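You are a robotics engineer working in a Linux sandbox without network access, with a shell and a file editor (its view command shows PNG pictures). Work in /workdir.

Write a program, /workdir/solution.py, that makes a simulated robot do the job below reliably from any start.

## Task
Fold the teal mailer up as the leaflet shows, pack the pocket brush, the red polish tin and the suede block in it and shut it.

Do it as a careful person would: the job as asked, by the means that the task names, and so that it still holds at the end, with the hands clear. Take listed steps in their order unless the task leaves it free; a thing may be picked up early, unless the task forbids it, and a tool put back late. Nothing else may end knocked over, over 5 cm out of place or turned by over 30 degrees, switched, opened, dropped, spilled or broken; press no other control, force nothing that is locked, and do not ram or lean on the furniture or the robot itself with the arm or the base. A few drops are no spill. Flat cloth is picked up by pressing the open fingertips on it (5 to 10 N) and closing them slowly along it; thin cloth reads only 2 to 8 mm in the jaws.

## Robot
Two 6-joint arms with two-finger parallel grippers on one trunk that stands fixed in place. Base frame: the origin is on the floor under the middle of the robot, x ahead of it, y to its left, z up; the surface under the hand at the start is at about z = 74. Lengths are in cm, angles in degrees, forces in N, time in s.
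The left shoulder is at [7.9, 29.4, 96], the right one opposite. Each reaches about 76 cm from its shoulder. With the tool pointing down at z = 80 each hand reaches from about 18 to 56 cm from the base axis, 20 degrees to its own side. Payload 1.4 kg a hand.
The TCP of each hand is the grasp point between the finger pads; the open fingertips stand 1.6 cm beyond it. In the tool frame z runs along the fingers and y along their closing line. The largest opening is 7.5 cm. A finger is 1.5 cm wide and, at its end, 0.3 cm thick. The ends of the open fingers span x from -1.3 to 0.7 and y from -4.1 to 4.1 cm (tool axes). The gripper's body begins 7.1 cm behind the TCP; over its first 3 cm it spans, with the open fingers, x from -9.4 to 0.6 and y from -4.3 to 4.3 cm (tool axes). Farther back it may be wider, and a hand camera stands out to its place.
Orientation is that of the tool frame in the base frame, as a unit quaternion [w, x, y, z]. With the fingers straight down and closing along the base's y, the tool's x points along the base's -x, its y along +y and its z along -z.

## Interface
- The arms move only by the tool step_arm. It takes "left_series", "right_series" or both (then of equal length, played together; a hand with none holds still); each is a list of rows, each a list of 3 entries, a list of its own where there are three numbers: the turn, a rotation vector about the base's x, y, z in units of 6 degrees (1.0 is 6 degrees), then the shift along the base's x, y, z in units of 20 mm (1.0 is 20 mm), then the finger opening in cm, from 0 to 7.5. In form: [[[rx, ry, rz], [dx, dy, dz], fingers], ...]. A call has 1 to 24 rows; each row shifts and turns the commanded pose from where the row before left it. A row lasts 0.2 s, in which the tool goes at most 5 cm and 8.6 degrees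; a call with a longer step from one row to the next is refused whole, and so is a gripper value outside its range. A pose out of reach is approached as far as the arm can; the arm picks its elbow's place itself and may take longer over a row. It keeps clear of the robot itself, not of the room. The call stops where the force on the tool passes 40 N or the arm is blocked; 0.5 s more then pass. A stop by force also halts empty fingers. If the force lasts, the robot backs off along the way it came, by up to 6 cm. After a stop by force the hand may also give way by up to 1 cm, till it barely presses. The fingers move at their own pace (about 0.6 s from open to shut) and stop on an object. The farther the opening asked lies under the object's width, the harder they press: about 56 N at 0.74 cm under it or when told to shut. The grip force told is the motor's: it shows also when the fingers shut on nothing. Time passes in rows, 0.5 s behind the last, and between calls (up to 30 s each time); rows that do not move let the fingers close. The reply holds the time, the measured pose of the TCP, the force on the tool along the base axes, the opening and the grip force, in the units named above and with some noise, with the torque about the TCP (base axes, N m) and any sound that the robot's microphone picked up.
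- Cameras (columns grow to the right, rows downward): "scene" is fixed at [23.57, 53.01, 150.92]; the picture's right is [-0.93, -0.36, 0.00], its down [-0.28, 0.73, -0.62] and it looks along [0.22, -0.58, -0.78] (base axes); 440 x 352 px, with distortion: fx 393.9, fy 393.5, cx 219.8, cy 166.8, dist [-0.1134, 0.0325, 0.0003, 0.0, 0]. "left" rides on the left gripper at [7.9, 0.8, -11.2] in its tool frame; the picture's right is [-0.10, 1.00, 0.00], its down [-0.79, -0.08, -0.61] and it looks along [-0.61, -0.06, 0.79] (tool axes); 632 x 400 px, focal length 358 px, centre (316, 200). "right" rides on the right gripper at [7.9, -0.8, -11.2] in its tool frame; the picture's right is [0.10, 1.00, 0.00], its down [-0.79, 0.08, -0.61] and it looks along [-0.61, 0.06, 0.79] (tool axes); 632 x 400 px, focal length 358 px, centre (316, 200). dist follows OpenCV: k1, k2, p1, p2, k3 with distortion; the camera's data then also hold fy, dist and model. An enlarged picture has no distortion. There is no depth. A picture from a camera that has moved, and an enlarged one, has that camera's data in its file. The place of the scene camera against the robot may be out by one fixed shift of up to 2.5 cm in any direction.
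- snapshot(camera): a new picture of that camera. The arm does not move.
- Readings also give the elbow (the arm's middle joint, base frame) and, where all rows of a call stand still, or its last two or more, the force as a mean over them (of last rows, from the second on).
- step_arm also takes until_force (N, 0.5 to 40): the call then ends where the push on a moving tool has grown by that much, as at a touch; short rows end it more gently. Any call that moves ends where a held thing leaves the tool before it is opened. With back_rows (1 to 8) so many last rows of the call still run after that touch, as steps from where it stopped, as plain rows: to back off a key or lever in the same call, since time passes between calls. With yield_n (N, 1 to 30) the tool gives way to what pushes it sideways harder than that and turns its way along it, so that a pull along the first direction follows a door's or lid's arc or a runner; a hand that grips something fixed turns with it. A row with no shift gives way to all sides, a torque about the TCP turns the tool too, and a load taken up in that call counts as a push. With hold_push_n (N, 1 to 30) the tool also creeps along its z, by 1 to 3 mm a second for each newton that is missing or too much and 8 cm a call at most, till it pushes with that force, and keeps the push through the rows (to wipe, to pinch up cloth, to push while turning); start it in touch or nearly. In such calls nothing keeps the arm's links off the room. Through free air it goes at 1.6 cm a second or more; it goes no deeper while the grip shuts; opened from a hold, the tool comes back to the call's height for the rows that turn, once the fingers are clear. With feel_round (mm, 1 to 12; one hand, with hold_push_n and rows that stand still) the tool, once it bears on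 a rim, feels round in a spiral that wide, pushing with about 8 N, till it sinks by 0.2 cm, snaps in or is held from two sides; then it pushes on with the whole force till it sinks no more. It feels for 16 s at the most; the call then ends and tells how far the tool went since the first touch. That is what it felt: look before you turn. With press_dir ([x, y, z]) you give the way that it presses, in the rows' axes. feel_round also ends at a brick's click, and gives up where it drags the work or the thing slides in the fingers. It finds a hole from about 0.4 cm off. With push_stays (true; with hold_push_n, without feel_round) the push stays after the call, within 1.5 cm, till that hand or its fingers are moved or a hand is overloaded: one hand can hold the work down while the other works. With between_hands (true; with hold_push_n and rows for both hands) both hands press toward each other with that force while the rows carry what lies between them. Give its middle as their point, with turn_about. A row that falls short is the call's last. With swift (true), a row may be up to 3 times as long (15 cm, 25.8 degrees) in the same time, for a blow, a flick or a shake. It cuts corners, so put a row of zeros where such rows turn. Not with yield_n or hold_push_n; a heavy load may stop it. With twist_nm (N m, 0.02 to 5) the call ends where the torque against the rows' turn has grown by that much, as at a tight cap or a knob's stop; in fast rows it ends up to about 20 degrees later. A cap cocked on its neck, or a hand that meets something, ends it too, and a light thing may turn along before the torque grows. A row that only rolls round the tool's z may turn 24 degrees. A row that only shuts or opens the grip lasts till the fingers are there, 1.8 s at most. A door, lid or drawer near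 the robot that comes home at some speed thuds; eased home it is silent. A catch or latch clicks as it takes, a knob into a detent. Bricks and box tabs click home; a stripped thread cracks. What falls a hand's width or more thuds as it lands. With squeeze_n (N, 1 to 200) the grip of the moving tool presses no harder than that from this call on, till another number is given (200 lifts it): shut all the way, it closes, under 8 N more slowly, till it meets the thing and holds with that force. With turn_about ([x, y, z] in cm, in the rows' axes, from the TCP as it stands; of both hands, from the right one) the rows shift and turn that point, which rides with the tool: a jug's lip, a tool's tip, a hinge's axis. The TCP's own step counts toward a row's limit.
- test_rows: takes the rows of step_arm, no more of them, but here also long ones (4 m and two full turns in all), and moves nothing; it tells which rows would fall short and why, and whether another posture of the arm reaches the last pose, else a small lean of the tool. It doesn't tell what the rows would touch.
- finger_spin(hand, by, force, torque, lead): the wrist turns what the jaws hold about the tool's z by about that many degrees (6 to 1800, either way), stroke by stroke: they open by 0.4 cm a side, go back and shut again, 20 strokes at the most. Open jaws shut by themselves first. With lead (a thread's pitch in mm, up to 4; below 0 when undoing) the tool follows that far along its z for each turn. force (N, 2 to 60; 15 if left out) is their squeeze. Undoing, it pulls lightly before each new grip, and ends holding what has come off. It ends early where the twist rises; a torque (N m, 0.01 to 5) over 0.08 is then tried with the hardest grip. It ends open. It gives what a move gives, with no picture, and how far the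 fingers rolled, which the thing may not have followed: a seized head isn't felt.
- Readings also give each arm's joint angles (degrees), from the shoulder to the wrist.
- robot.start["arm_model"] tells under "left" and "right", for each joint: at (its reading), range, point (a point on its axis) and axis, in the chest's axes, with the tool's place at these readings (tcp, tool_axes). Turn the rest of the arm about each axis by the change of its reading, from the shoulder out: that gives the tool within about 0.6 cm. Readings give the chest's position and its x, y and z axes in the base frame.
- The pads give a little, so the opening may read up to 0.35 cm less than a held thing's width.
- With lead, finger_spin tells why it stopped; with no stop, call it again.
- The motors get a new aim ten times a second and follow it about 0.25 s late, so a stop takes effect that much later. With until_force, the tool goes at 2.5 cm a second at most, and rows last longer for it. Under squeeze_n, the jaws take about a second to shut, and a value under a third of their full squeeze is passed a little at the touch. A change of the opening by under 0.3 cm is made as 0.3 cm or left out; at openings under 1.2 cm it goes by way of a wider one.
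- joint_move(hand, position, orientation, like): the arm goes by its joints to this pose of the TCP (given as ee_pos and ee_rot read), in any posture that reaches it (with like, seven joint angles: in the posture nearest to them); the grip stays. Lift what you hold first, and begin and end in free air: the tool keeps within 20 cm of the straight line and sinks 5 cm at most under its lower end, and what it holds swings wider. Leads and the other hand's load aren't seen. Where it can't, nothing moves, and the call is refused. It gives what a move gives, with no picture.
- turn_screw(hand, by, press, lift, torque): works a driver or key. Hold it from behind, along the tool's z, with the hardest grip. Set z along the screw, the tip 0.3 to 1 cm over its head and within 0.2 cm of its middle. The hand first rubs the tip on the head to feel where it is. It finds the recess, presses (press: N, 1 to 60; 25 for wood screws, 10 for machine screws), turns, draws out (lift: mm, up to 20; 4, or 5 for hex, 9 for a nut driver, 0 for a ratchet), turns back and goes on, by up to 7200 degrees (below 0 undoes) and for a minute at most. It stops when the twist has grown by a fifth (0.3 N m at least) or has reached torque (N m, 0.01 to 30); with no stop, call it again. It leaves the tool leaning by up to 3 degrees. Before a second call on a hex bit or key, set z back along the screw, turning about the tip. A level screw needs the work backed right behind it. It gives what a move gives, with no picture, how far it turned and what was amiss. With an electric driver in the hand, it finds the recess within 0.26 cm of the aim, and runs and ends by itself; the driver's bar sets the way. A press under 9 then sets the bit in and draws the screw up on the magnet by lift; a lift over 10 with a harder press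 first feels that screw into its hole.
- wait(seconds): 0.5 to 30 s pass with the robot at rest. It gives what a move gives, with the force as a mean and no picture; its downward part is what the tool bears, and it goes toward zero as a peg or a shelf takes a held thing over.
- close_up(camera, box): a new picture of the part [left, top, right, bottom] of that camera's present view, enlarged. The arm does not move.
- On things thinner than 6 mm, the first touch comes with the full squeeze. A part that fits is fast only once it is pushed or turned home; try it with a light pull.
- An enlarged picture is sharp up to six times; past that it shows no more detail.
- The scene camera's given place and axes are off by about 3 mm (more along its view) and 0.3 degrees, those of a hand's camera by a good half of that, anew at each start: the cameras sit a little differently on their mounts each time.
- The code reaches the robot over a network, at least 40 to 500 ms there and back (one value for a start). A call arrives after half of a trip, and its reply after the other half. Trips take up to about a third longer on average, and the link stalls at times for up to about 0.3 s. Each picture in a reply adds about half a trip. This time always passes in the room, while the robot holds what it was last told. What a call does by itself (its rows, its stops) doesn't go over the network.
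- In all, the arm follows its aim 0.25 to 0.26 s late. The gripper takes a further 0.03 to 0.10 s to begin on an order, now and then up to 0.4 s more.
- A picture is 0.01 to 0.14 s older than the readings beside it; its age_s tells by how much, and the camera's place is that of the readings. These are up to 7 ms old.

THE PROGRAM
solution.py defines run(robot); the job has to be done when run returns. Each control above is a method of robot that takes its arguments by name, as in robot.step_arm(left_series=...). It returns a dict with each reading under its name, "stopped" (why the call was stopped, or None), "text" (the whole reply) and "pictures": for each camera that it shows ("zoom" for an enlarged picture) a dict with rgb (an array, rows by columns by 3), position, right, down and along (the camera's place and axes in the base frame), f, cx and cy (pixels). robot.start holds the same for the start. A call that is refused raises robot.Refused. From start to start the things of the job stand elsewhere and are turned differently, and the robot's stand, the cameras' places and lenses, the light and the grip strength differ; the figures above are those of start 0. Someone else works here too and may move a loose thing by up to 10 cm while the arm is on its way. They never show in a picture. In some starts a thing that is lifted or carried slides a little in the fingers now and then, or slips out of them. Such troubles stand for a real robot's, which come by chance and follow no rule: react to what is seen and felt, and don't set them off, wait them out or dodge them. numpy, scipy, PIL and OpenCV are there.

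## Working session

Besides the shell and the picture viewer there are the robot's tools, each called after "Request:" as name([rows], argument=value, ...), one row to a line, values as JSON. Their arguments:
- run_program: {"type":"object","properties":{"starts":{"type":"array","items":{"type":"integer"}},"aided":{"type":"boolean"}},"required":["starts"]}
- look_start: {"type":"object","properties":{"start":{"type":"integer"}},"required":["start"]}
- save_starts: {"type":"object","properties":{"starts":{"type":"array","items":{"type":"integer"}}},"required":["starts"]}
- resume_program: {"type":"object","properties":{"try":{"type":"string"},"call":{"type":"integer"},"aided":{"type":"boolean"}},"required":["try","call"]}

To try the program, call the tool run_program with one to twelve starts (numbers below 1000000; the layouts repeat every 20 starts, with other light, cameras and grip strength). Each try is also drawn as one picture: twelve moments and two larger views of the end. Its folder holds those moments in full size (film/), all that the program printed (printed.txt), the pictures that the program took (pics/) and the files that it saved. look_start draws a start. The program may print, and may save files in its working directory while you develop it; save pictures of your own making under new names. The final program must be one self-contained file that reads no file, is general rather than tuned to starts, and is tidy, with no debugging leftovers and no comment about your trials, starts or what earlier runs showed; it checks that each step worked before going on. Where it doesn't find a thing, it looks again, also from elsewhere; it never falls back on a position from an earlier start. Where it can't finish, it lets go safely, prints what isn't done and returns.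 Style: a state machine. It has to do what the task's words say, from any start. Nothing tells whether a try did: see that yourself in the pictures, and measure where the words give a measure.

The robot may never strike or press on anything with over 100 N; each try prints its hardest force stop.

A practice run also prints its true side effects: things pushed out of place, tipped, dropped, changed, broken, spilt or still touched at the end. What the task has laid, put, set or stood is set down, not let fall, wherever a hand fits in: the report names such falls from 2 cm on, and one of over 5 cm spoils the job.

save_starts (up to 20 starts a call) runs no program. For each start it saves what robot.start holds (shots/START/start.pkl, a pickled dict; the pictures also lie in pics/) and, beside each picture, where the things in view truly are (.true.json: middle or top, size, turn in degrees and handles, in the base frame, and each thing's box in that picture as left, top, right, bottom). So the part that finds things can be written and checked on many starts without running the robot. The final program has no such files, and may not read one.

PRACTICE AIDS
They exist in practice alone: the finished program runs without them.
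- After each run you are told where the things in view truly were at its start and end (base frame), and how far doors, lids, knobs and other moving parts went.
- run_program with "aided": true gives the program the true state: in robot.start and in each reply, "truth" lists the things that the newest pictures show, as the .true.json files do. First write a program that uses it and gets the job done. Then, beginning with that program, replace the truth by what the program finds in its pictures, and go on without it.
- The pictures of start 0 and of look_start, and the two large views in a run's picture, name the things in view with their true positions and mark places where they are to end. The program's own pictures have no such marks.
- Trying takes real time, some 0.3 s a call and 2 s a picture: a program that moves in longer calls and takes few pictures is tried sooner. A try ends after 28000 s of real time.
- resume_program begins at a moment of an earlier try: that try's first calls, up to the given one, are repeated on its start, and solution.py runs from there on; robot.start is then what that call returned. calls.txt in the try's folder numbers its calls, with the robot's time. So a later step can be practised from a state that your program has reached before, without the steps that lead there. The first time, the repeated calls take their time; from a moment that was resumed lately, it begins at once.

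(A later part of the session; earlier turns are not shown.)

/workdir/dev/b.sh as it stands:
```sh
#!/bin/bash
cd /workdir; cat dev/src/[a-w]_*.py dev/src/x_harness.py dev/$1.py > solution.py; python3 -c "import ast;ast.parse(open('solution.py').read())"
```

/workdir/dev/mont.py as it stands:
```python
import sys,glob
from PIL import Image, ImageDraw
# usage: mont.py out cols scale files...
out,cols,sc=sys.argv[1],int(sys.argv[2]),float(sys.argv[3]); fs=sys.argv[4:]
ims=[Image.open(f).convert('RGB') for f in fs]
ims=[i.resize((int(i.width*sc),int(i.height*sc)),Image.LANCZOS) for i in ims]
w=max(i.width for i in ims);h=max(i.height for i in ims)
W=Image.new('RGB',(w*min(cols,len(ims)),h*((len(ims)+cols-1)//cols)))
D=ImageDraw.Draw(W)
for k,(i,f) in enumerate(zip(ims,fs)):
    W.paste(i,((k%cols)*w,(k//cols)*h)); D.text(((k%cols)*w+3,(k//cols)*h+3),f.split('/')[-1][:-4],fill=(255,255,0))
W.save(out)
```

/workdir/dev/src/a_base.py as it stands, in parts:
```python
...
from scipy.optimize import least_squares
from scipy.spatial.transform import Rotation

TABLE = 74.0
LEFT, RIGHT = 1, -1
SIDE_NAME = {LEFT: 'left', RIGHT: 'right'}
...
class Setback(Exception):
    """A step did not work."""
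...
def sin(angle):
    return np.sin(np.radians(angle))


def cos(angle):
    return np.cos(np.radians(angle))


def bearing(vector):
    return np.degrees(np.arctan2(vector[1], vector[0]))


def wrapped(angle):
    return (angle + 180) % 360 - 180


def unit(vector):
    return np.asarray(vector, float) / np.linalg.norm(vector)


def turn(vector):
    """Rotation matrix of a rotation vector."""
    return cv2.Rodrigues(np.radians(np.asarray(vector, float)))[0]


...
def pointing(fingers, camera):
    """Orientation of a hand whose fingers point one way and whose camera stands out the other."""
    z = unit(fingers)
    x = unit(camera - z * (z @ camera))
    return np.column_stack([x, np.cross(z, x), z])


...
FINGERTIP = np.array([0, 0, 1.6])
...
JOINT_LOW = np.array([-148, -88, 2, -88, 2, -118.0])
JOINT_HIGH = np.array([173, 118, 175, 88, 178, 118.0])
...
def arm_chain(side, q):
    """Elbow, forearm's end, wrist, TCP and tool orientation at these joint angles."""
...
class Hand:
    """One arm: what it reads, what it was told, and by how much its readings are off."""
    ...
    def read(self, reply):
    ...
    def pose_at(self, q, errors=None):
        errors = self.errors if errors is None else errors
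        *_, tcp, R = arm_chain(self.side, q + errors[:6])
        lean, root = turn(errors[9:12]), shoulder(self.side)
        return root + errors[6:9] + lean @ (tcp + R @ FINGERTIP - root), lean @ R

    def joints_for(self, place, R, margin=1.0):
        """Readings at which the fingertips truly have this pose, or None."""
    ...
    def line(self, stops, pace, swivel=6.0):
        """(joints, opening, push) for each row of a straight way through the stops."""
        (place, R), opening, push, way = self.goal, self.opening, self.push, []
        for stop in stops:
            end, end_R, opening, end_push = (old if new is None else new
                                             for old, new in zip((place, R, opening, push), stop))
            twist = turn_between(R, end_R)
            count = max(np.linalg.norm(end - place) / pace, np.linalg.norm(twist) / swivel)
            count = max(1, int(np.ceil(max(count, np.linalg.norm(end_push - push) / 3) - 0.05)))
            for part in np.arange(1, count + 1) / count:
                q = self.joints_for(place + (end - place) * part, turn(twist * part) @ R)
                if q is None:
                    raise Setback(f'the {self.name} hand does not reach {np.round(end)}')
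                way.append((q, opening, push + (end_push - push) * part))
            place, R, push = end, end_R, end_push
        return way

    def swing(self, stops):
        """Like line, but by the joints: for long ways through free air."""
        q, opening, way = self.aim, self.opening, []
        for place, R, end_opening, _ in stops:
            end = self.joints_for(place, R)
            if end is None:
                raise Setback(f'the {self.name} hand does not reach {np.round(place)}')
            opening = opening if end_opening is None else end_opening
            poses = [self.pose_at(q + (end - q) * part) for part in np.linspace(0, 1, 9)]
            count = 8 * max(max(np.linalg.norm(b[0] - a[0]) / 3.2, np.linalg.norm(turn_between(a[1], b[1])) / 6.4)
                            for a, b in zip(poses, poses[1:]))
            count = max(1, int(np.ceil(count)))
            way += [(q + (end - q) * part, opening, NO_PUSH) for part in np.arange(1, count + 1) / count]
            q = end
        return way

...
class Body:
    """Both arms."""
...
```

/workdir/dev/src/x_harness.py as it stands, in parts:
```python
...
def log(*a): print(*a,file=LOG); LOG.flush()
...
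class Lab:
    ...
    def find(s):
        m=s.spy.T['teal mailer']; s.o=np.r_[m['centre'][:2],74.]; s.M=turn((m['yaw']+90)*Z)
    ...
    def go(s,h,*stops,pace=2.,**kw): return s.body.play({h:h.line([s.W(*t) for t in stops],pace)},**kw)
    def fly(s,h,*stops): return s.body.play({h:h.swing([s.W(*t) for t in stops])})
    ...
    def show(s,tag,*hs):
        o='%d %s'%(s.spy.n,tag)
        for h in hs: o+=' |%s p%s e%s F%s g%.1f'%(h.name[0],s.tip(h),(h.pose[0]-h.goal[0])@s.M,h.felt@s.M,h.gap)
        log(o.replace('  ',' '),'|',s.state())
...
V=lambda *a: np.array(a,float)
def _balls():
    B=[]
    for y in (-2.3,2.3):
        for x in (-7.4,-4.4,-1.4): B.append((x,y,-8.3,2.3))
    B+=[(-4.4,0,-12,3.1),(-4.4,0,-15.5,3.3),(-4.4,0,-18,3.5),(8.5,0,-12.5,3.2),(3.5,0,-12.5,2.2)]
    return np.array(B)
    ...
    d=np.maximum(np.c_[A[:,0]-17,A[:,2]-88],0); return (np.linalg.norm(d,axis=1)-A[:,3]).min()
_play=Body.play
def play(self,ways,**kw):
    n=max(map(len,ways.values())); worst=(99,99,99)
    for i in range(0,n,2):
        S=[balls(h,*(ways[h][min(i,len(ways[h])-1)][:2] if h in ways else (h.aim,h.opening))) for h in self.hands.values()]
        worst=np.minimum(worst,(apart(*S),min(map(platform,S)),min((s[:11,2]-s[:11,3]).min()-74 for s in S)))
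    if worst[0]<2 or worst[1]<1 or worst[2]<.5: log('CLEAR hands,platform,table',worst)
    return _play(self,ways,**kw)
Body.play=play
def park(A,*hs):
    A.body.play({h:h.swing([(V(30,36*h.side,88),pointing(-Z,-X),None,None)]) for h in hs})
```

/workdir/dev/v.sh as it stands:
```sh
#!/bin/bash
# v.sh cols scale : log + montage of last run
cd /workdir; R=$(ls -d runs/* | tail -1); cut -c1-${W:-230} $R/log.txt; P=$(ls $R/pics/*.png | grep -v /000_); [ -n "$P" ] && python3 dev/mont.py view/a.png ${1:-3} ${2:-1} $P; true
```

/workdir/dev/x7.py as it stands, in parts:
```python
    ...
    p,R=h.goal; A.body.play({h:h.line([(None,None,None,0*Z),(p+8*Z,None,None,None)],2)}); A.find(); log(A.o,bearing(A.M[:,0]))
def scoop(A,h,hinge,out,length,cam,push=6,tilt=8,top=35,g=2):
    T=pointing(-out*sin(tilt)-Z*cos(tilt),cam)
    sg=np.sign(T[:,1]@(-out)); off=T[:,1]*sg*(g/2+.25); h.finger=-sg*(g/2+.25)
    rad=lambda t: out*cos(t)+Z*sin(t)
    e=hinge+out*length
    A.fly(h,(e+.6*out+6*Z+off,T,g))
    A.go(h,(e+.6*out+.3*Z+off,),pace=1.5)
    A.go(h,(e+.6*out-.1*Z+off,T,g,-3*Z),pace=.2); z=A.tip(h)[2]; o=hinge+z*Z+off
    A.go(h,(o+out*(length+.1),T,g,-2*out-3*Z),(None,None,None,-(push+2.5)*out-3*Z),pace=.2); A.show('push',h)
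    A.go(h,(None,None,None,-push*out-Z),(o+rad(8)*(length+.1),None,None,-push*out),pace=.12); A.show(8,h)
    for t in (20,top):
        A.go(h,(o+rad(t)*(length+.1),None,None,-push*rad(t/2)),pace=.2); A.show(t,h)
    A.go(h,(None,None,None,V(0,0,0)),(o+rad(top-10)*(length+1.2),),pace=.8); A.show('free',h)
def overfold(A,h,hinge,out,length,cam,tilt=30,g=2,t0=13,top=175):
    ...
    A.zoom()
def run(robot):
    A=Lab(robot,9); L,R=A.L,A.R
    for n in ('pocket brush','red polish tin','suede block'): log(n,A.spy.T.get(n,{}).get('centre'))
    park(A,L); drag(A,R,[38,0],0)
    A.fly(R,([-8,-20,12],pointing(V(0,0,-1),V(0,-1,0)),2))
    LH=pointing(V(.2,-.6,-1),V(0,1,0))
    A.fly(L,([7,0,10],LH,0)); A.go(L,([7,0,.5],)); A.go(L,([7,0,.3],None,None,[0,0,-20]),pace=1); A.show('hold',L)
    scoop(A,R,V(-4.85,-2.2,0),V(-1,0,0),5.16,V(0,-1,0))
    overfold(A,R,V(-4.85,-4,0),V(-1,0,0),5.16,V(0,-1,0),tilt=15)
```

```bash
cd /workdir && dev/v.sh 2 1
```

```text
pocket brush [53.4, 19.4, 75.0]
red polish tin [65.1, -39.6, 74.9]
suede block [43.8, -28.6, 74.9]
4 press |r p[-0.3 -0.2 -0. ] e[-0.3 -0.2 -0. ] F[ -0.4  0.6 -12.4] g6.0 | M [0.  0.  0.1] y-22 t0 
5 dragged |r p[-1.1 0.8 0.1] e[ 0.6 -0.1 0.1] F[ -1.3  0.5 -13.4] g6.0 | M [0.  0.  0.1] y-16 t0 
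[39.4 -1.3 74. ] -16.0
[39.3 -1.3 74. ] -16.0
10 hold |l p[6.6 0.5 0. ] e[-0.4 0.5 -0.3] F[ 1.  -1.7 -22.8] g0.0 | M [0.1 0.  0.1] y-16 t0 
NOTE 11 {'right hand out of reach, approached as far as the arm can': 'row 5 (row 5: the arm would meet the other arm; short by 1.2 cm and 0.0 degrees)'}
NOTE 12 {'right hand out of reach, approached as far as the arm can': 'row 3 (row 3: the arm would meet the other arm; short by 1.0 cm and 0.0 degrees)', 'the right forearm leant on something, up to 6 N': ''}
NOTE 13 {'right hand out of reach, approached as far as the arm can': 'row 1 (row 1: the arm would meet the other arm; short by 0.6 cm and 0.0 degrees)'}
NOTE 14 {'right hand out of reach, approached as far as the arm can': 'row 1 (row 1: the arm would meet the other arm; short by 0.3 cm and 1.0 degrees)'}
14 push |r p[-9.7 -6.7 6.2] e[0. 0. 0.] F[0. 0. 0.] g2.0 | M [0.1 0.  0.1] y-16 t0 
CLEAR hands,platform,table [1.5 7.6 4.8]
NOTE 15 {'right hand out of reach, approached as far as the arm can': 'row 1 (row 1: the arm would meet the other arm; short by 1.1 cm and 2.0 degrees)', 'the right forearm leant on something, up to 5 N': ''}
15 8 |r p[-9.4 -6.8 6.3] e[0. 0. 0.] F[0. 0. 0.] g2.0 | M [0.1 0.  0.1] y-16 t0 
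CLEAR hands,platform,table [1.3 7.8 4.8]
NOTE 16 {'right hand out of reach, approached as far as the arm can': 'row 1 (row 1: the arm would meet the other arm; short by 0.3 cm and 1.0 degrees)'}
16 20 |r p[-9.4 -6.8 6.3] e[0. 0. 0.] F[0. 0. 0.] g2.0 | M [0.1 0.  0.1] y-16 t0 
CLEAR hands,platform,table [1.  7.8 4.8]
NOTE 17 {'right hand out of reach, approached as far as the arm can': 'row 14 (row 14: the arm would meet the other arm; short by 0.3 cm and 0.0 degrees)'}
17 35 |r p[-9.4 -6.8 6.3] e[0. 0. 0.] F[0. 0. 0.] g2.0 | M [0.1 0.  0.1] y-16 t0 
NOTE 18 {'right hand out of reach, approached as far as the arm can': 'row 2 (row 2: the arm would meet the other arm; short by 0.7 cm and 1.0 degrees)'}
18 free |r p[-9.4 -6.8 6.3] e[0. 0. 0.] F[0. 0. 0.] g2.0 | M [0.1 0.  0.1] y-16 t0 
NOTE 19 {'the right forearm leant on something, up to 5 N': ''}
20 in |r p[-10.  -3.3  0.1] e[-0.3 0.7 -0.2] F[ 3.4 -0.6 -5.5] g2.0 | M [0.1 0.  0.1] y-16 t0 
21 30 |r p[-9.9 -3.4 0.9] e[-0.8 0.6 -0.7] F[ 3. -1.  1.4] g2.0 | M [0.1 0.  0.3] y-16 t2 BW=2
22 45 |r p[-7.7 -3.2 2. ] e[ 0.5 0.8 -0.6] F[-0.3 -1.2 3.2] g2.0 | M [0.1 0.  0.1] y-16 t0 FW=1
NOTE 23 {'right hand out of reach, approached as far as the arm can': 'row 2 (row 2: the arm would meet the other arm; short by 0.4 cm and 0.0 degrees)'}
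23 60 |r p[-7.7 -3.2 2.1] e[0. 0. 0.] F[0. 0. 0.] g2.0 | M [0.1 0.  0.1] y-16 t0 FW=1
NOTE 24 {'right hand out of reach, approached as far as the arm can': 'row 1 (row 1: the arm would meet the other arm; short by 0.9 cm and 0.0 degrees)'}
24 75 |r p[-7.7 -3.2 2.1] e[0. 0. 0.] F[0. 0. 0.] g2.0 | M [0.1 0.  0.1] y-16 t0 FW=1
NOTE 25 {'right hand out of reach, approached as far as the arm can': 'row 1 (row 1: the arm would meet the other arm; short by 1.1 cm and 1.0 degrees)'}
25 90 |r p[-7.7 -3.2 2.1] e[0. 0. 0.] F[0. 0. 0.] g2.0 | M [0.1 0.  0.1] y-16 t0 FW=1
CLEAR hands,platform,table [1.7 6.5 4.8]
NOTE 26 {'right hand out of reach, approached as far as the arm can': 'row 1 (row 1: the arm would meet the other arm; short by 1.2 cm and 1.0 degrees)'}
26 110 |r p[-7.7 -3.2 2.1] e[0. 0. 0.] F[0. 0. 0.] g2.0 | M [0.1 0.  0.1] y-16 t0 FW=1
CLEAR hands,platform,table [0.4 6.5 4.8]
NOTE 27 {'right hand out of reach, approached as far as the arm can': 'row 1 (row 1: the arm would meet the other arm; short by 1.1 cm and 1.0 degrees)'}
27 130 |r p[-7.7 -3.2 2.1] e[0. 0. 0.] F[0. 0. 0.] g2.0 | M [0.1 0.  0.1] y-16 t0 FW=1
CLEAR hands,platform,table [-0.8  6.5  4.8]
NOTE 28 {'right hand out of reach, approached as far as the arm can': 'row 1 (row 1: the arm would meet the other arm; short by 0.7 cm and 0.0 degrees)'}
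28 150 |r p[-7.7 -3.2 2.1] e[0. 0. 0.] F[0. 0. 0.] g2.0 | M [0.1 0.  0.1] y-16 t0 FW=1
CLEAR hands,platform,table [-1.5  6.5  4.8]
NOTE 29 {'right hand out of reach, approached as far as the arm can': 'row 1 (row 1: the arm would meet the other arm; short by 0.9 cm and 0.0 degrees)'}
29 165 |r p[-7.7 -3.2 2.1] e[0. 0. 0.] F[0. 0. 0.] g2.0 | M [0.1 0.  0.1] y-16 t0 FW=1
CLEAR hands,platform,table [-1.6  6.5  4.8]
NOTE 30 {'right hand out of reach, approached as far as the arm can': 'row 1 (row 1: the arm would meet the other arm; short by 0.8 cm and 0.0 degrees)'}
30 175 |r p[-7.6 -3.2 2.1] e[0. 0. 0.] F[0. 0. 0.] g2.0 | M [0.1 0.  0.1] y-16 t0 FW=1
31 press |r p[-7.7 -2.9 2. ] e[-0.1 0.3 -0.2] F[-0.1 -0.5 -4.6] g2.0 | M [0.1 0.  0.1] y-16 t0 FW=1
CLEAR hands,platform,table [-1.   6.7  4.8]
NOTE 33 {'right hand out of reach, approached as far as the arm can': 'row 2 (row 2: the arm would meet the other arm; short by 0.8 cm and 0.0 degrees)'}
33 ('back', 150) |r p[-7.1 -3.2 1.6] e[0. 0. 0.] F[0. 0. 0.] g2.0 | M [0.1 0.  0.1] y-16 t0 FW=1
CLEAR hands,platform,table [0.1 7.2 4.8]
NOTE 34 {'right hand out of reach, approached as far as the arm can': 'row 1 (row 1: the arm would meet the other arm; short by 1.3 cm and 1.0 degrees)'}
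34 ('back', 130) |r p[-7.1 -3.2 1.6] e[0. 0. 0.] F[0. 0. 0.] g2.0 | M [0.1 0.  0.1] y-16 t0 FW=1
CLEAR hands,platform,table [1.7 7.1 4.8]
NOTE 35 {'right hand out of reach, approached as far as the arm can': 'row 1 (row 1: the arm would meet the other arm; short by 1.2 cm and 1.0 degrees)'}
35 ('back', 110) |r p[-7.1 -3.2 1.6] e[0. 0. 0.] F[0. 0. 0.] g2.0 | M [0.1 0.  0.1] y-16 t0 FW=1
NOTE 36 {'right hand out of reach, approached as far as the arm can': 'row 1 (row 1: the arm would meet the other arm; short by 1.3 cm and 1.0 degrees)'}
36 ('back', 90) |r p[-7.1 -3.2 1.6] e[0. 0. 0.] F[0. 0. 0.] g2.0 | M [0.1 0.  0.1] y-16 t0 FW=1
NOTE 37 {'right hand out of reach, approached as far as the arm can': 'row 1 (row 1: the arm would meet the other arm; short by 1.0 cm and 0.0 degrees)'}
37 ('back', 70) |r p[-7.1 -3.2 1.6] e[0. 0. 0.] F[0. 0. 0.] g2.0 | M [0.1 0.  0.1] y-16 t0 FW=1
```

```bash
cd /workdir && cat > dev/src/b_mailer.py <<'E'

# ---------------------------------------------------------------- the mailer's shape

CARD = 0.16


def mirrored(points):
    return points + [(x, -y) for x, y in points[::-1]]


def part(side, name):
    return f'{SIDE_NAME[side]} {name}'


def build_panels():
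    """name -> (parent, point on the crease, direction from the crease outward, outline) on the flat blank."""
    notch = [(-10.01 + 1.05 * cos(angle), 1.05 * sin(angle)) for angle in (15, 45, 70, 90)]
    corner = [(22.0 + 2.1 * sin(angle), 4.72 + 2.1 * cos(angle)) for angle in (0, 22, 45, 68, 90)]
    ear = [(5.1, 7.84), (5.1, 11.85), (5.5, 12.22), (8.3, 12.22), (9.75, 9.75), (9.85, 7.84)]
    wing = [(10.25, 7.25), (10.3, 7.8), (10.55, 8.5), (11.37, 9.6), (12.68, 10.69), (14.15, 11.62),
            (17.45, 11.62), (18.95, 7.25)]
    panels = {
        'floor': (None, None, None, mirrored([(-4.85, 8.08), (4.85, 8.08)])),
        'front': ('floor', -4.85 * X, -X, mirrored(notch + [(-10.01, 7.84), (-4.85, 7.84)])),
        'back': ('floor', 4.85 * X, X, mirrored([(4.85, 7.84), (10.04, 7.84)])),
        'lid': ('back', 10.04 * X, X, mirrored([(10.04, 7.25), (19.43, 7.25)])),
        'tuck': ('lid', 19.43 * X, X, mirrored([(19.43, 6.82)] + corner)),
    }
    for side in (LEFT, RIGHT):
        for name, parent, y, outline in (
                ('outer', 'floor', 8.08, [(-4.9, 8.08), (-4.9, 13.28), (4.9, 13.28), (4.9, 8.08)]),
                ('top', part(side, 'outer'), 13.28, [(-4.62, 13.28), (-4.6, 13.77), (4.6, 13.77), (4.62, 13.28)]),
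                ('inner', part(side, 'top'), 13.77, [(-4.6, 13.77), (-4.32, 18.76), (4.32, 18.76), (4.6, 13.77)]),
                ('front ear', 'front', 7.84, [(-x, y) for x, y in ear]),
                ('back ear', 'back', 7.84, ear),
                ('wing', 'lid', 7.25, wing)):
            panels[part(side, name)] = parent, side * y * Y, side * Y, [(x, side * y) for x, y in outline]
    return panels


PANELS = build_panels()
CREASES = list(PANELS)[1:]


def panel_frames(folds):
    """name -> (R, shift) that carry a point of the flat blank to its folded place in the mailer's frame."""
    frames = {'floor': (np.eye(3), CARD / 2 * Z)}
    for name in CREASES:
        parent, crease, outward, _ = PANELS[name]
        R, shift = frames[parent]
        own = turn(np.array([outward[1], -outward[0], 0]) * folds.get(name, 0.0))
        frames[name] = R @ own, shift + R @ (crease - own @ crease)
    return frames


def outline_samples(spacing):
    """Panel index, place and outward direction of points along every panel's outline."""
    samples = []
    for index, (*_, outline) in enumerate(PANELS.values()):
        corners = np.array([(x, y, 0) for x, y in outline])
        following = np.roll(corners, -1, axis=0)
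        normal = unit(np.cross(corners, following).sum(axis=0))
        for start, end in zip(corners, following):
            count = round(np.linalg.norm(end - start) / spacing)
            samples += [(index, start + (end - start) * (i + 0.5) / count, unit(np.cross(end - start, normal)))
                        for i in range(count)]
    return [np.array(column) for column in zip(*samples)]


def face_samples(spacing):
    """Panel index and place of points all over the panels."""
    samples = [(index, (x, y, 0)) for index, (*_, outline) in enumerate(PANELS.values())
               for x in np.arange(-10, 25, spacing) for y in np.arange(-20, 20, spacing)
               if cv2.pointPolygonTest(np.float32(outline), (x, y), False) > 0]
    return [np.concatenate(pair) for pair in zip(zip(*samples), outline_samples(spacing))]


CARD_PANEL, CARD_PLACE = face_samples(1.25)


def folded(panel, place, folds):
    """Where points of the flat blank lie in the mailer's frame when it is folded so."""
    R, shift = (np.array(column) for column in zip(*panel_frames(folds).values()))
    return np.einsum('nij,nj->ni', R[panel], place) + shift[panel]


def raised_card(states):
    """Points of the card that stand off the table in any of these states of folding."""
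    points = np.vstack([folded(CARD_PANEL, CARD_PLACE, folds) for folds in states])
    return points[points[:, 2] > 0.6]

E
cat > dev/src/c_room.py <<'E'

# ---------------------------------------------------------------- room between things

STAND_FRONT, STAND_TOP = 17.0, 88.0
# Balls (x, y, z, radius) in the tool frame that fill the gripper with its camera, and one finger.
GRIPPER_BALLS = np.array([(x, y, -8.5, 2.2) for x in (-7.5, -4.4, -1.3) for y in (-2.5, 0, 2.5)] + [
    (-4.4, 0, -12, 3.1), (-4.4, 0, -15.5, 3.3), (-4.4, 0, -18, 3.5), (8.5, 0, -12.5, 3.2), (3.5, 0, -12.5, 2.2)])
FINGER_BALLS = np.array([(0, 0.2, 1.0, 0.5), (-0.3, 0.3, -0.2, 0.7), (-1.8, 0.3, -0.6, 0.6), (-0.5, 0.5, -1.8, 0.9),
                         (-3.0, 0.5, -2.0, 0.8), (-0.6, 0.7, -3.5, 1.1), (-4.3, 0.7, -3.5, 1.0),
                         (-0.8, 1.0, -5.3, 1.4), (-4.0, 1.0, -5.3, 1.4), (-7.3, 1.0, -5.9, 1.2)])


def hand_balls(place, R, opening):
    fingers = FINGER_BALLS + [0, opening / 2, 0, 0]
    balls = np.vstack([GRIPPER_BALLS, fingers, fingers * [1, -1, 1, 1]])
    return np.column_stack([place + (balls[:, :3] - FINGERTIP) @ R.T, balls[:, 3]])


def arm_balls(hand, q, opening):
    elbow, forearm, wrist, *_ = arm_chain(hand.side, q + hand.errors[:6])
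    links = [(*(wrist + (forearm - wrist) * along), 3.8) for along in (0, 0.5, 1)]
    links += [(*(forearm + (elbow - forearm) * along), 4.0) for along in np.linspace(0.2, 1, 5)]
    return np.vstack([hand_balls(*hand.pose_at(q), opening), links])


def room_between(balls, others):
    """Least distance between two sets of balls; the others may be bare points."""
    if not len(others):
        return np.inf
    distances = cdist(balls[:, :3], others[:, :3]) - balls[:, 3:]
    return (distances - others[:, 3] if others.shape[1] > 3 else distances).min()


def room_to_stand(balls):
    beyond = np.maximum(balls[:, [0, 2]] - [STAND_FRONT, STAND_TOP], 0)
    return (np.linalg.norm(beyond, axis=1) - balls[:, 3]).min()


def room_to_table(balls):
    """Of the gripper's body and camera."""
    body = balls[:len(GRIPPER_BALLS)]
    return (body[:, 2] - body[:, 3]).min() - TABLE


def joint_room(q):
    """How far, in degrees, the arm is from a joint's end or from being stretched out."""
    return min((q - JOINT_LOW).min(), (JOINT_HIGH - q).min(), q[2] - 24)

E
python3 - <<'E'
s=open('/workdir/dev/src/a_base.py').read()
s=s.replace("from scipy.spatial.transform","from scipy.spatial.distance import cdist\nfrom scipy.spatial.transform")
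s=s.replace("for part in np.arange(1, count + 1) / count:\n                q = self.joints_for(place + (end - place) * part, turn(twist * part) @ R)","for share in np.arange(1, count + 1) / count:\n                q = self.joints_for(place + (end - place) * share, turn(twist * share) @ R)").replace("(end_push - push) * part","(end_push - push) * share").replace("(end - q) * part","(end - q) * share").replace("for part in np.linspace","for share in np.linspace").replace("for part in np.arange","for share in np.arange")
open('/workdir/dev/src/a_base.py','w').write(s)
s=open('/workdir/dev/src/x_harness.py').read()
s=s[:s.index('def _balls')]+'''_play=Body.play
def play(self,ways,**kw):
    n=max(map(len,ways.values())); worst=(99,99,99)
    for i in range(0,n,2):
        S=[arm_balls(h,*(ways[h][min(i,len(ways[h])-1)][:2] if h in ways else (h.aim,h.opening))) for h in self.hands.values()]
        worst=np.minimum(worst,(room_between(*S),min(map(room_to_stand,S)),min(map(room_to_table,S))))
    if worst[0]<2.5 or worst[1]<1 or worst[2]<.5: log('CLEAR hands,platform,table',worst)
    r=_play(self,ways,**kw)
    if r and 'meet' in r: raise Setback(r)
    return r
Body.play=play
def park(A,*hs):
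    A.body.play({h:h.swing([(V(30,36*h.side,88),pointing(-Z,-X),None,None)]) for h in hs})
'''
open('/workdir/dev/src/x_harness.py','w').write(s)
E
cat > dev/off.py <<'E'
import glob,pickle
for f in sorted(glob.glob('/workdir/dev/src/[a-w]_*.py')): exec(compile(open(f).read(),f,'exec'))
np.set_printoptions(precision=1,suppress=True,linewidth=170)
V=lambda *a: np.array(a,float)
S0=pickle.load(open('/workdir/shots/0/start.pkl','rb'))
HL,HR=Hand(1,S0),Hand(-1,S0)
E
cat > /tmp/t.py <<'E'
exec(open('/workdir/dev/off.py').read())
import itertools,time
def best(h,spots,work,card,o,M):
    out=[]
    for sp in spots:
      for az,t in [(0,0)]+list(itertools.product(range(0,360,30),(15,30,45))):
        up=V(sin(t)*cos(az),sin(t)*sin(az),cos(t))
        for ro in range(0,360,30):
            R=M@pointing(-up,V(cos(ro),sin(ro),0)); q=h.joints_for(o+M@sp,R)
            if q is None or joint_room(q)<12: continue
            B=arm_balls(h,q,0)
            c=(room_between(B,work)-2.5,room_to_stand(B),room_to_table(B),room_between(B,card))
            out.append((round(min(c),1),tuple(sp),az,t,ro,np.array(c)))
    return sorted(out,key=lambda e:-e[0])[:2]
for head in (0,-20,-35):
  o=V(37,0,74); M=turn(head*Z)
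  for hw,hh in ((HR,HL),(HL,HR)):
   s=hw.side
   for lean in (0,20):
    T=M@turn(-s*lean*X)@pointing(V(sin(8),0,-cos(8)),V(0,s,0))
    qs=[hw.joints_for(o+M@V(a,s*5,z),T) for a,z in ((-10,0),(-6,4),(-1,0))]
    if any(q is None for q in qs): print(head,s,lean,'no'); continue
    W=np.vstack([arm_balls(hw,q,2) for q in qs])
    card=o+raised_card([{'front':a} for a in range(20,180,20)])@M.T
    print(head,s,lean,'jr',min(map(joint_room,qs)).round(),'stand',room_to_stand(W).round(1),best(hh,[V(a,s*2,0) for a in (3,8,13,17)],W,card,o,M)[:1])
E
time python3 /tmp/t.py
```

```text
0 -1 0 jr 53.0 stand 3.9 [(np.float64(4.0), (np.float64(13.0), np.float64(-2.0), np.float64(0.0)), 90, 30, 120, array([ 4. , 17.1,  5.5,  7.8]))]
0 -1 20 jr 39.0 stand 3.9 [(np.float64(5.1), (np.float64(13.0), np.float64(-2.0), np.float64(0.0)), 90, 30, 120, array([ 5.1, 17.1,  5.5,  7.8]))]
0 1 0 jr 53.0 stand 3.9 [(np.float64(4.0), (np.float64(13.0), np.float64(2.0), np.float64(0.0)), 270, 30, 240, array([ 4. , 17.1,  5.5,  7.8]))]
0 1 20 jr 39.0 stand 3.9 [(np.float64(5.1), (np.float64(13.0), np.float64(2.0), np.float64(0.0)), 270, 30, 240, array([ 5.1, 17.1,  5.5,  7.8]))]
-20 -1 0 jr 46.0 stand 0.9 [(np.float64(2.8), (np.float64(13.0), np.float64(-2.0), np.float64(0.0)), 90, 30, 270, array([ 3.6, 15.2,  2.8,  9. ]))]
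-20 -1 20 jr 47.0 stand -0.5 [(np.float64(6.0), (np.float64(17.0), np.float64(-2.0), np.float64(0.0)), 150, 15, 270, array([ 6. , 15.2,  6. , 11.9]))]
-20 1 0 jr 50.0 stand 3.9 [(np.float64(5.7), (np.float64(13.0), np.float64(2.0), np.float64(0.0)), 300, 30, 240, array([ 6.3, 16.5,  5.7, 11.4]))]
-20 1 20 jr 40.0 stand 5.2 [(np.float64(6.8), (np.float64(17.0), np.float64(2.0), np.float64(0.0)), 240, 15, 240, array([ 6.8, 16.6,  7.9, 11.2]))]
-35 -1 0 jr 41.0 stand -0.7 [(np.float64(-0.3), (np.float64(17.0), np.float64(-2.0), np.float64(0.0)), 120, 45, 270, array([ 0.2, 14. , -0.3,  9.9]))]
-35 -1 20 jr 55.0 stand -3.2 [(np.float64(3.3), (np.float64(13.0), np.float64(-2.0), np.float64(0.0)), 120, 15, 270, array([ 3.3, 14.5,  5.6,  8.9]))]
-35 1 0 jr 37.0 stand 5.0 [(np.float64(7.5), (np.float64(17.0), np.float64(2.0), np.float64(0.0)), 270, 15, 270, array([ 7.5, 19.7,  7.9, 14.5]))]
-35 1 20 jr 30.0 stand 7.1 [(np.float64(7.6), (np.float64(17.0), np.float64(2.0), np.float64(0.0)), 270, 15, 270, array([ 7.6, 19.7,  7.9, 14.5]))]
real	0m4.458s
user	0m4.504s
sys	0m0.056s
```

```bash
cd /workdir && cat >> dev/src/x_harness.py <<'E'
import itertools
def hold(A,h,spots,keys,states,press=20):
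    w=A.H[-h.side]; qs=[w.joints_for(*A.W(p,T)[:2]) for p,T,g in keys]
    assert all(q is not None for q in qs),qs
    work=np.vstack([arm_balls(w,q,k[2]) for q,k in zip(qs,keys)]); card=A.o+raised_card(states)@A.M.T; out=[]
    for sp in spots:
      for az,t in [(0,0)]+list(itertools.product(range(0,360,30),(15,30,45))):
        up=V(sin(t)*cos(az),sin(t)*sin(az),cos(t))
        for ro in range(0,360,30):
            T=pointing(-up,V(cos(ro),sin(ro),0)); q=h.joints_for(*A.W(sp,T)[:2])
            if q is None or joint_room(q)<12: continue
            B=arm_balls(h,q,0)
            c=(room_between(B,work)-2.5,room_to_stand(B),room_to_table(B),room_between(B,card)+1)
            out.append((min(min(c),4)+.01*sum(np.minimum(c,6))-.01*t,sp,az,t,ro,np.array(c),T))
    b=max(out,key=lambda e:e[0]); log('holder',h.name,b[1:6]); sp,T=V(*b[1]),b[6]; h.finger=0
    A.fly(h,(sp-9*T[:,2],T,0)); A.go(h,(sp+.5*Z,)); A.go(h,(sp+.2*Z,None,None,-press*Z),pace=1); A.show('hold',h)
def unhold(A,h):
    p,R=h.goal; A.body.play({h:h.line([(None,None,None,0*Z),(p+1*Z,None,None,None),(p+Z-9*R[:,2],None,None,None)],2)})
def drag(A,h,goal,head,press=10):
    T=pointing(V(0,0,-1),V(-1,0,0))
    A.fly(h,([0,0,8],T,7.5)); A.go(h,([0,0,.4],)); A.go(h,([0,0,0],None,None,[0,0,-press]),pace=.3); A.show('press',h)
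    p,R=h.goal; d=np.r_[goal,0]-A.o*[1,1,0]; tw=wrapped(head-bearing(A.M[:,0]))
    F=-press*Z+.4*press*unit(d)
    A.body.play({h:h.line([(None,None,None,F),(p+d,turn(tw*Z)@R,None,F),(None,None,None,-press*Z)],.8,4)}); A.find(); A.show('dragged',h)
    unhold(A,h); A.find(); log(A.o,bearing(A.M[:,0]))
E
python3 - <<'E'
s=open('/workdir/dev/x7.py').read()
s=s[s.index('def scoop'):s.index('def run')]+'''def run(robot):
    A=Lab(robot,9); L,R=A.L,A.R
    park(A,L); drag(A,R,[38,0],10); park(A,R)
    T=pointing(V(sin(8),0,-cos(8)),V(0,-1,0))
    hold(A,L,[(a,-2,0) for a in (8,13,17)],[(V(a,-4,z),T,2) for a,z in ((-10,0),(-6,4),(-1,0))],[{'front':a} for a in range(20,180,20)])
    scoop(A,R,V(-4.85,-4,0),V(-1,0,0),5.16,V(0,-1,0))
    overfold(A,R,V(-4.85,-4,0),V(-1,0,0),5.16,V(0,-1,0),tilt=15)
'''
open('/workdir/dev/x7.py','w').write(s)
E
dev/b.sh x7
```

```text
(no output)
```

Request:
run_program(starts=[9], aided=true)

```text
start 9: the program crashed; ended at 62 s after 29 calls; force stops 0; side effects: care box lid is still touched; picture: runs/026_start9/film.png
truly, at the start (base frame, cm): teal mailer middle [41.1, -4.5, 74.1], turned -112.0 degrees; pocket brush middle [53.4, 19.4, 75.0], turned -10.0 degrees; teal mailer inside top [41.5, -4.6, 74.2], turned -112.0 degrees; red polish tin middle [65.1, -39.6, 74.9], turned 12.0 degrees; suede block middle [43.8, -28.6, 74.9], turned 52.0 degrees; teal mailer front wall middle [34.3, -1.7, 74.1], turned to 0.0 degrees (shut 90.0, open 0.0); teal mailer right inner wall middle [34.9, -19.5, 74.1], turned to -0.0 degrees (shut 90.0, open 0.0); teal mailer left front ear middle [38.2, 7.5, 74.1], turned to -0.0 degrees (shut 90.0, open 0.0); teal mailer right wall top middle [36.0, -17.0, 74.1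], turned to -0.0 degrees (shut 90.0, open 0.0); teal mailer right outer wall middle [37.0, -14.4, 74.1], turned to -0.0 degrees (shut 90.0, open 0.0); teal mailer right front ear middle [30.6, -10.9, 74.1], turned to -0.0 degrees (shut 90.0, open 0.0); teal mailer right back ear middle [44.1, -16.4, 74.1], turned to 0.0 degrees (shut 90.0, open 0.0); teal mailer left outer wall middle [45.2, 5.4, 74.1], turned to -0.0 degrees (shut 90.0, open 0.0); teal mailer left wall top middle [46.3, 8.0, 74.1], turned to -0.0 degrees (shut 90.0, open 0.0); teal mailer right lid wing middle [51.4, -18.6, 74.1], turned to 0.0 degrees (shut 90.0, open 0.0); teal mailer left inner wall middle [47.3, 10.6, 74.1], turned to -0.0 degrees (shut 90.0, open 0.0)
truly, at the end (base frame, cm): teal mailer middle [42.8, -1.7, 74.1], turned -99.0 degrees; pocket brush middle [53.4, 19.4, 75.0], turned -10.0 degrees; teal mailer inside top [43.2, -1.7, 74.2], turned -99.0 degrees; red polish tin middle [65.1, -39.6, 74.9], turned 12.0 degrees; suede block middle [43.8, -28.6, 74.9], turned 52.0 degrees; teal mailer lid middle [57.4, -4.0, 74.1], turned to 0.0 degrees (shut 90.0, open 0.0); teal mailer front wall middle [35.4, -0.5, 74.1], turned to -0.0 degrees (shut 90.0, open 0.0); teal mailer back wall middle [50.1, -2.8, 74.1], turned to -0.0 degrees (shut 90.0, open 0.0); teal mailer tuck flap middle [64.3, -5.1, 74.1], turned to 0.1 degrees (shut 90.0, open 0.0); teal mailer right front ear middle [34.0, -10.4, 74.1], turned to 0.0 degrees (shut 90.0, open 0.0); teal mailer right lid wing middle [56.1, -13.0, 74.1], turned to 0.0 degrees (shut 90.0, open 0.0); teal mailer left lid wing middle [58.9, 5.1, 74.1], turned to 0.0 degrees (shut 90.0, open 0.0); teal mailer right outer wall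 middle [41.1, -12.3, 74.1], turned to -0.0 degrees (shut 90.0, open 0.0); teal mailer right back ear middle [48.4, -12.6, 74.1], turned to 0.0 degrees (shut 90.0, open 0.0); teal mailer left back ear middle [51.5, 7.0, 74.1], turned to 0.1 degrees (shut 90.0, open 0.0); teal mailer right wall top middle [40.7, -15.1, 74.1], turned to 0.0 degrees (shut 90.0, open 0.0)
truly, parts that move: teal mailer front wall turns from 90 (shut) to 0 (open) degrees: 0 at the start, 0 to 0 on the way, -0 at the end; teal mailer right inner wall turns from 90 (shut) to 0 (open) degrees: -0 at the start, -0 to -0 on the way, -0 at the end; teal mailer left front ear turns from 90 (shut) to 0 (open) degrees: -0 at the start, -0 to -0 on the way, 0 at the end; teal mailer right wall top turns from 90 (shut) to 0 (open) degrees: -0 at the start, -0 to -0 on the way, 0 at the end; teal mailer right outer wall turns from 90 (shut) to 0 (open) degrees: -0 at the start, -0 to -0 on the way, -0 at the end; teal mailer right front ear turns from 90 (shut) to 0 (open) degrees: -0 at the start, -0 to -0 on the way, 0 at the end; teal mailer right back ear turns from 90 (shut) to 0 (open) degrees: 0 at the start, 0 to 0 on the way, 0 at the end; teal mailer left outer wall turns from 90 (shut) to 0 (open) degrees: -0 at the start, -0 to -0 on the way, 0 at the end
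Traceback (most recent call last):
  File "solution.py", line 516, in run
    overfold(A,R,V(-4.85,-4,0),V(-1,0,0),5.16,V(0,-1,0),tilt=15)
    ~~~~~~~~^^^^^^^^^^^^^^^^^^^^^^^^^^^^^^^^^^^^^^^^^^^^^^^^^^^^
  File "solution.py", line 505, in overfold
    A.go(h,(o+rad(t-8)*r+.3*rad(t-98),None,None,V(0,0,0)),(o+rad(t)*r+.3*rad(t-90),),pace=.5); A.show(t,h)
    ~~~~^^^^^^^^^^^^^^^^^^^^^^^^^^^^^^^^^^^^^^^^^^^^^^^^^^^^^^^^^^^^^^^^^^^^^^^^^^^^^^^^^^^^^
  File "solution.py", line 425, in go
    def go(s,h,*stops,pace=2.,**kw): return s.body.play({h:h.line([s.W(*t) for t in stops],pace)},**kw)
                                            ~~~~~~~~~~~^^^^^^^^^^^^^^^^^^^^^^^^^^^^^^^^^^^^^^^^^^^^^^^^
  File "solution.py", line 451, in play
    if r and 'meet' in r: raise Setback(r)
                          ^^^^^^^^^^^^^^^^
<run_path>.Setback: row 1 (row 1: the arm would meet the other arm; short by 0.5 cm and 0.0 degrees)
```

```bash
cd /workdir && dev/v.sh 2 1
```

```text
4 press |r p[-0.3 -0.2 -0. ] e[-0.3 -0.2 -0. ] F[ -0.5  0.6 -12.6] g7.5 | M [0.  0.  0.1] y-22 t0 
5 dragged |r p[-1.2 1.  0. ] e[0.4 0.1 0. ] F[ -0.9  0.3 -13.1] g7.5 | M [0.  0.  0.1] y-13 t0 
[39.2 -1.2 74. ] -13.0
holder left ((17, -2, 0), 120, 45, 90, array([ 1.1, 17.8,  2.1, 10.7]))
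STOP 10 stopped in row 7 (left hand): the arm was blocked (hand on something outside); the commanded pose is now the measured one
10 hold |l p[17.4 -1.9 0.7] e[0. 0. 0.] F[0. 0. 0.] g0.0 | M [ 0.5 -0.2  0.1] y-13 t0 
14 push |r p[-6.8 -4.2 0.1] e[ 3.2 -0.3 0.3] F[ 3.1 1. -3.6] g2.0 | M [ 3.2 -0.5  0.1] y-10 t0 
15 8 |r p[-6.7 -3.6 1.4] e[3.4 0.4 0.8] F[ 0.4 0.9 -0.9] g2.0 | M [ 3.2 -0.5  0.1] y-10 t0 
16 20 |r p[-6.6 -3.7 2.2] e[3.2 0.3 0.5] F[ 0.  0.8 -0.1] g2.0 | M [ 3.2 -0.5  0.1] y-10 t0 
17 35 |r p[-6.2 -3.9 3.2] e[2.9 0.1 0.3] F[-0.1 0.8 0.4] g2.0 | M [ 3.2 -0.5  0.1] y-10 t0 
18 free |r p[-10.3 -4.5  2.8] e[ 0.3 -0.5 0.1] F[-0.  1.1 -1.3] g2.0 | M [ 3.2 -0.5  0.1] y-10 t0 
20 in |r p[-8.8 -4.  0.3] e[0.9 0. 0.1] F[ 1.  0.7 -1.6] g2.0 | M [ 3.2 -0.5  0.1] y-10 t0 
21 30 |r p[-8.1 -4.  1.7] e[ 0.9 -0.1 0.1] F[ 0.4 0.8 -0.2] g2.0 | M [ 3.2 -0.5  0.1] y-10 t0 
22 45 |r p[-7.3 -4.1 2.7] e[ 0.9 -0.1 0. ] F[ 0.2 0.8 -0.2] g2.0 | M [ 3.2 -0.5  0.1] y-10 t0 
23 60 |r p[-6.2 -4.1 3.6] e[ 0.9 -0.2 0.1] F[ 0.1 0.9 -0.4] g2.0 | M [ 3.2 -0.5  0.1] y-10 t0 
24 75 |r p[-6.1 -4.2 3.7] e[ 0.1 -0.2 -0. ] F[ 0.5 0.3 -2.9] g2.0 | M [ 3.2 -0.5  0.1] y-10 t0 
25 90 |r p[-5. -4.4 3.9] e[ 0.2 -0.4 -0.1] F[ 0.1 0.5 -1.7] g2.0 | M [ 3.2 -0.5  0.1] y-10 t0 
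NOTE 26 {'the right forearm leant on something, up to 6 N': ''}
26 110 |r p[-4.2 -4.4 3.7] e[-0.4 -0.4 -0.2] F[ 1.9 0.7 -5.3] g2.0 | M [ 3.2 -0.3  0.1] y-10 t0 
NOTE 27 {'the right forearm leant on something, up to 9 N': ''}
27 130 |r p[-3.7 -3.9 3.5] e[-1.2 0.2 0.3] F[ 3.9 -0.3 -10.9] g2.0 | M [ 3.4 -0.   0.1] y-9 t0 
NOTE 28 {'the right forearm leant on something, up to 12 N': ''}
28 150 |r p[-3.1 -3.5 2.7] e[-1.5 0.6 0.5] F[ 4.7 -0.9 -13.2] g2.0 | M [3.6 0.3 0.1] y-9 t0 
NOTE 29 {'right hand out of reach, approached as far as the arm can': 'row 1 (row 1: the arm would meet the other arm; short by 0.5 cm and 0.0 degrees)', 'the right forearm leant on something, up to 11 N': ''}
```

View /workdir/runs/026_start9/film.png

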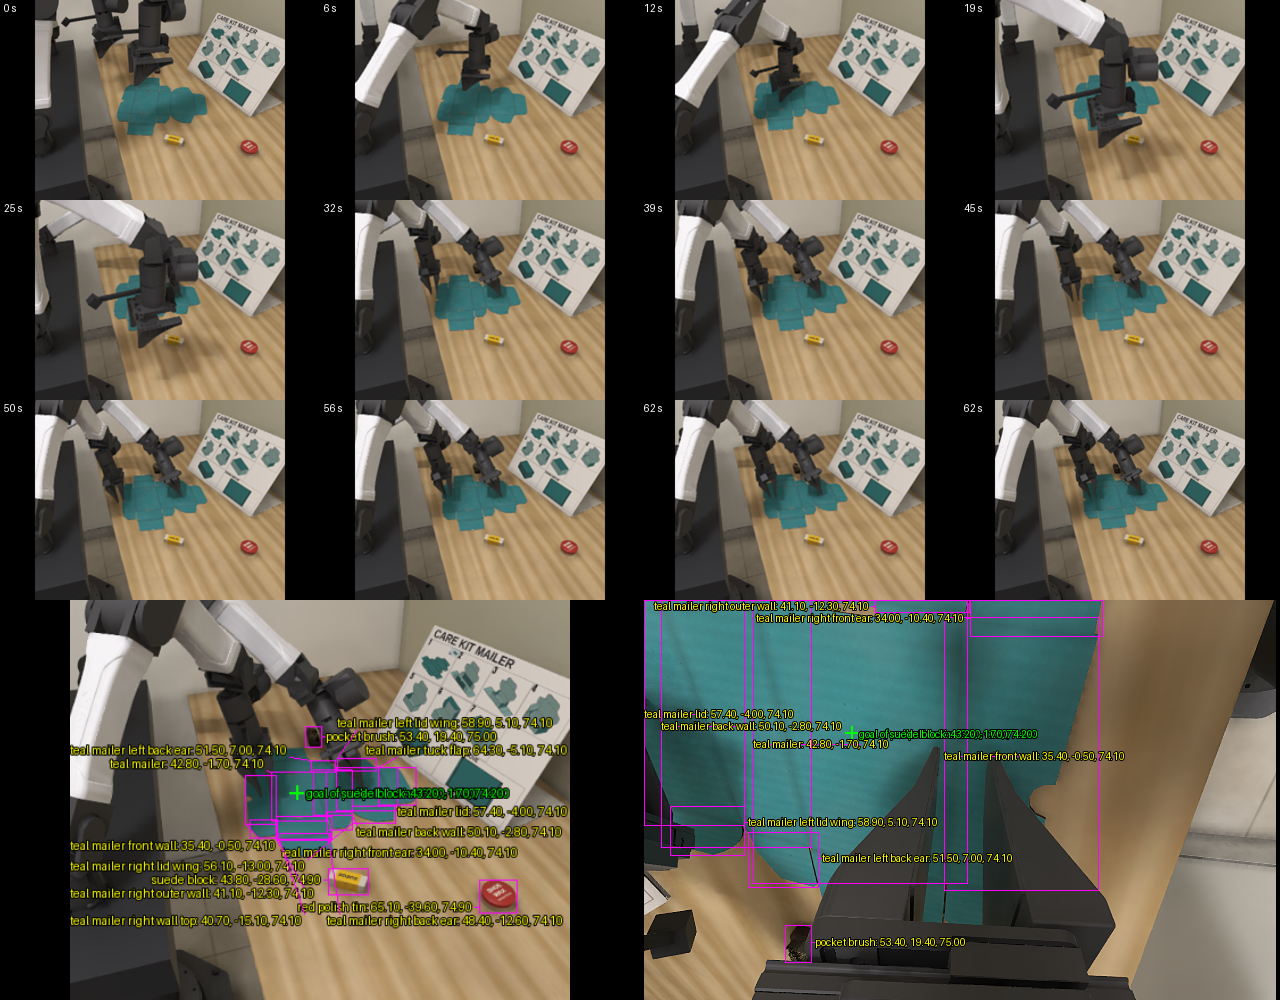

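```bash
cd /workdir && cat > dev/overlay.py <<'E'
exec(open('/workdir/dev/off.py').read())
import sys
def proj(c,P):
    d=np.atleast_2d(P)-c['position']; z=d@c['along']; x=d@c['right']/z; y=d@c['down']/z
    if c.get('dist') is not None:
        r=x*x+y*y; k=1+c['dist'][0]*r+c['dist'][1]*r*r; x,y=x*k,y*k
    return np.c_[c['cx']+c['f']*x,c['cy']+c.get('fy',c['f'])*y],z
ims=[]
for s in map(int,sys.argv[1:]):
    S=pickle.load(open(f'/workdir/shots/{s}/start.pkl','rb')); c=S['pictures']['scene']
    im=cv2.resize((255*(c['rgb']/255)**.6).astype(np.uint8),None,fx=2,fy=2,interpolation=cv2.INTER_CUBIC)
    for side in (1,-1):
        h=Hand(side,S); B=arm_balls(h,h.q,7.5); u,z=proj(c,B[:,:3])
        for i,(p,zz,r) in enumerate(zip(u,z,B[:,3])):
            if r>1.5 and zz>5 and np.abs(p).max()<900: cv2.circle(im,tuple(np.int32(p*2)),int(2*r*c['f']/zz),(255,0,0) if i<14 else (0,255,0),1)
    ims.append(im)
cv2.imwrite('/workdir/view/a.png',np.vstack([np.hstack(ims[i:i+2]) for i in range(0,len(ims),2)])[...,::-1])
E
python3 dev/overlay.py 3 9 14 0
```

```text
(no output)
```

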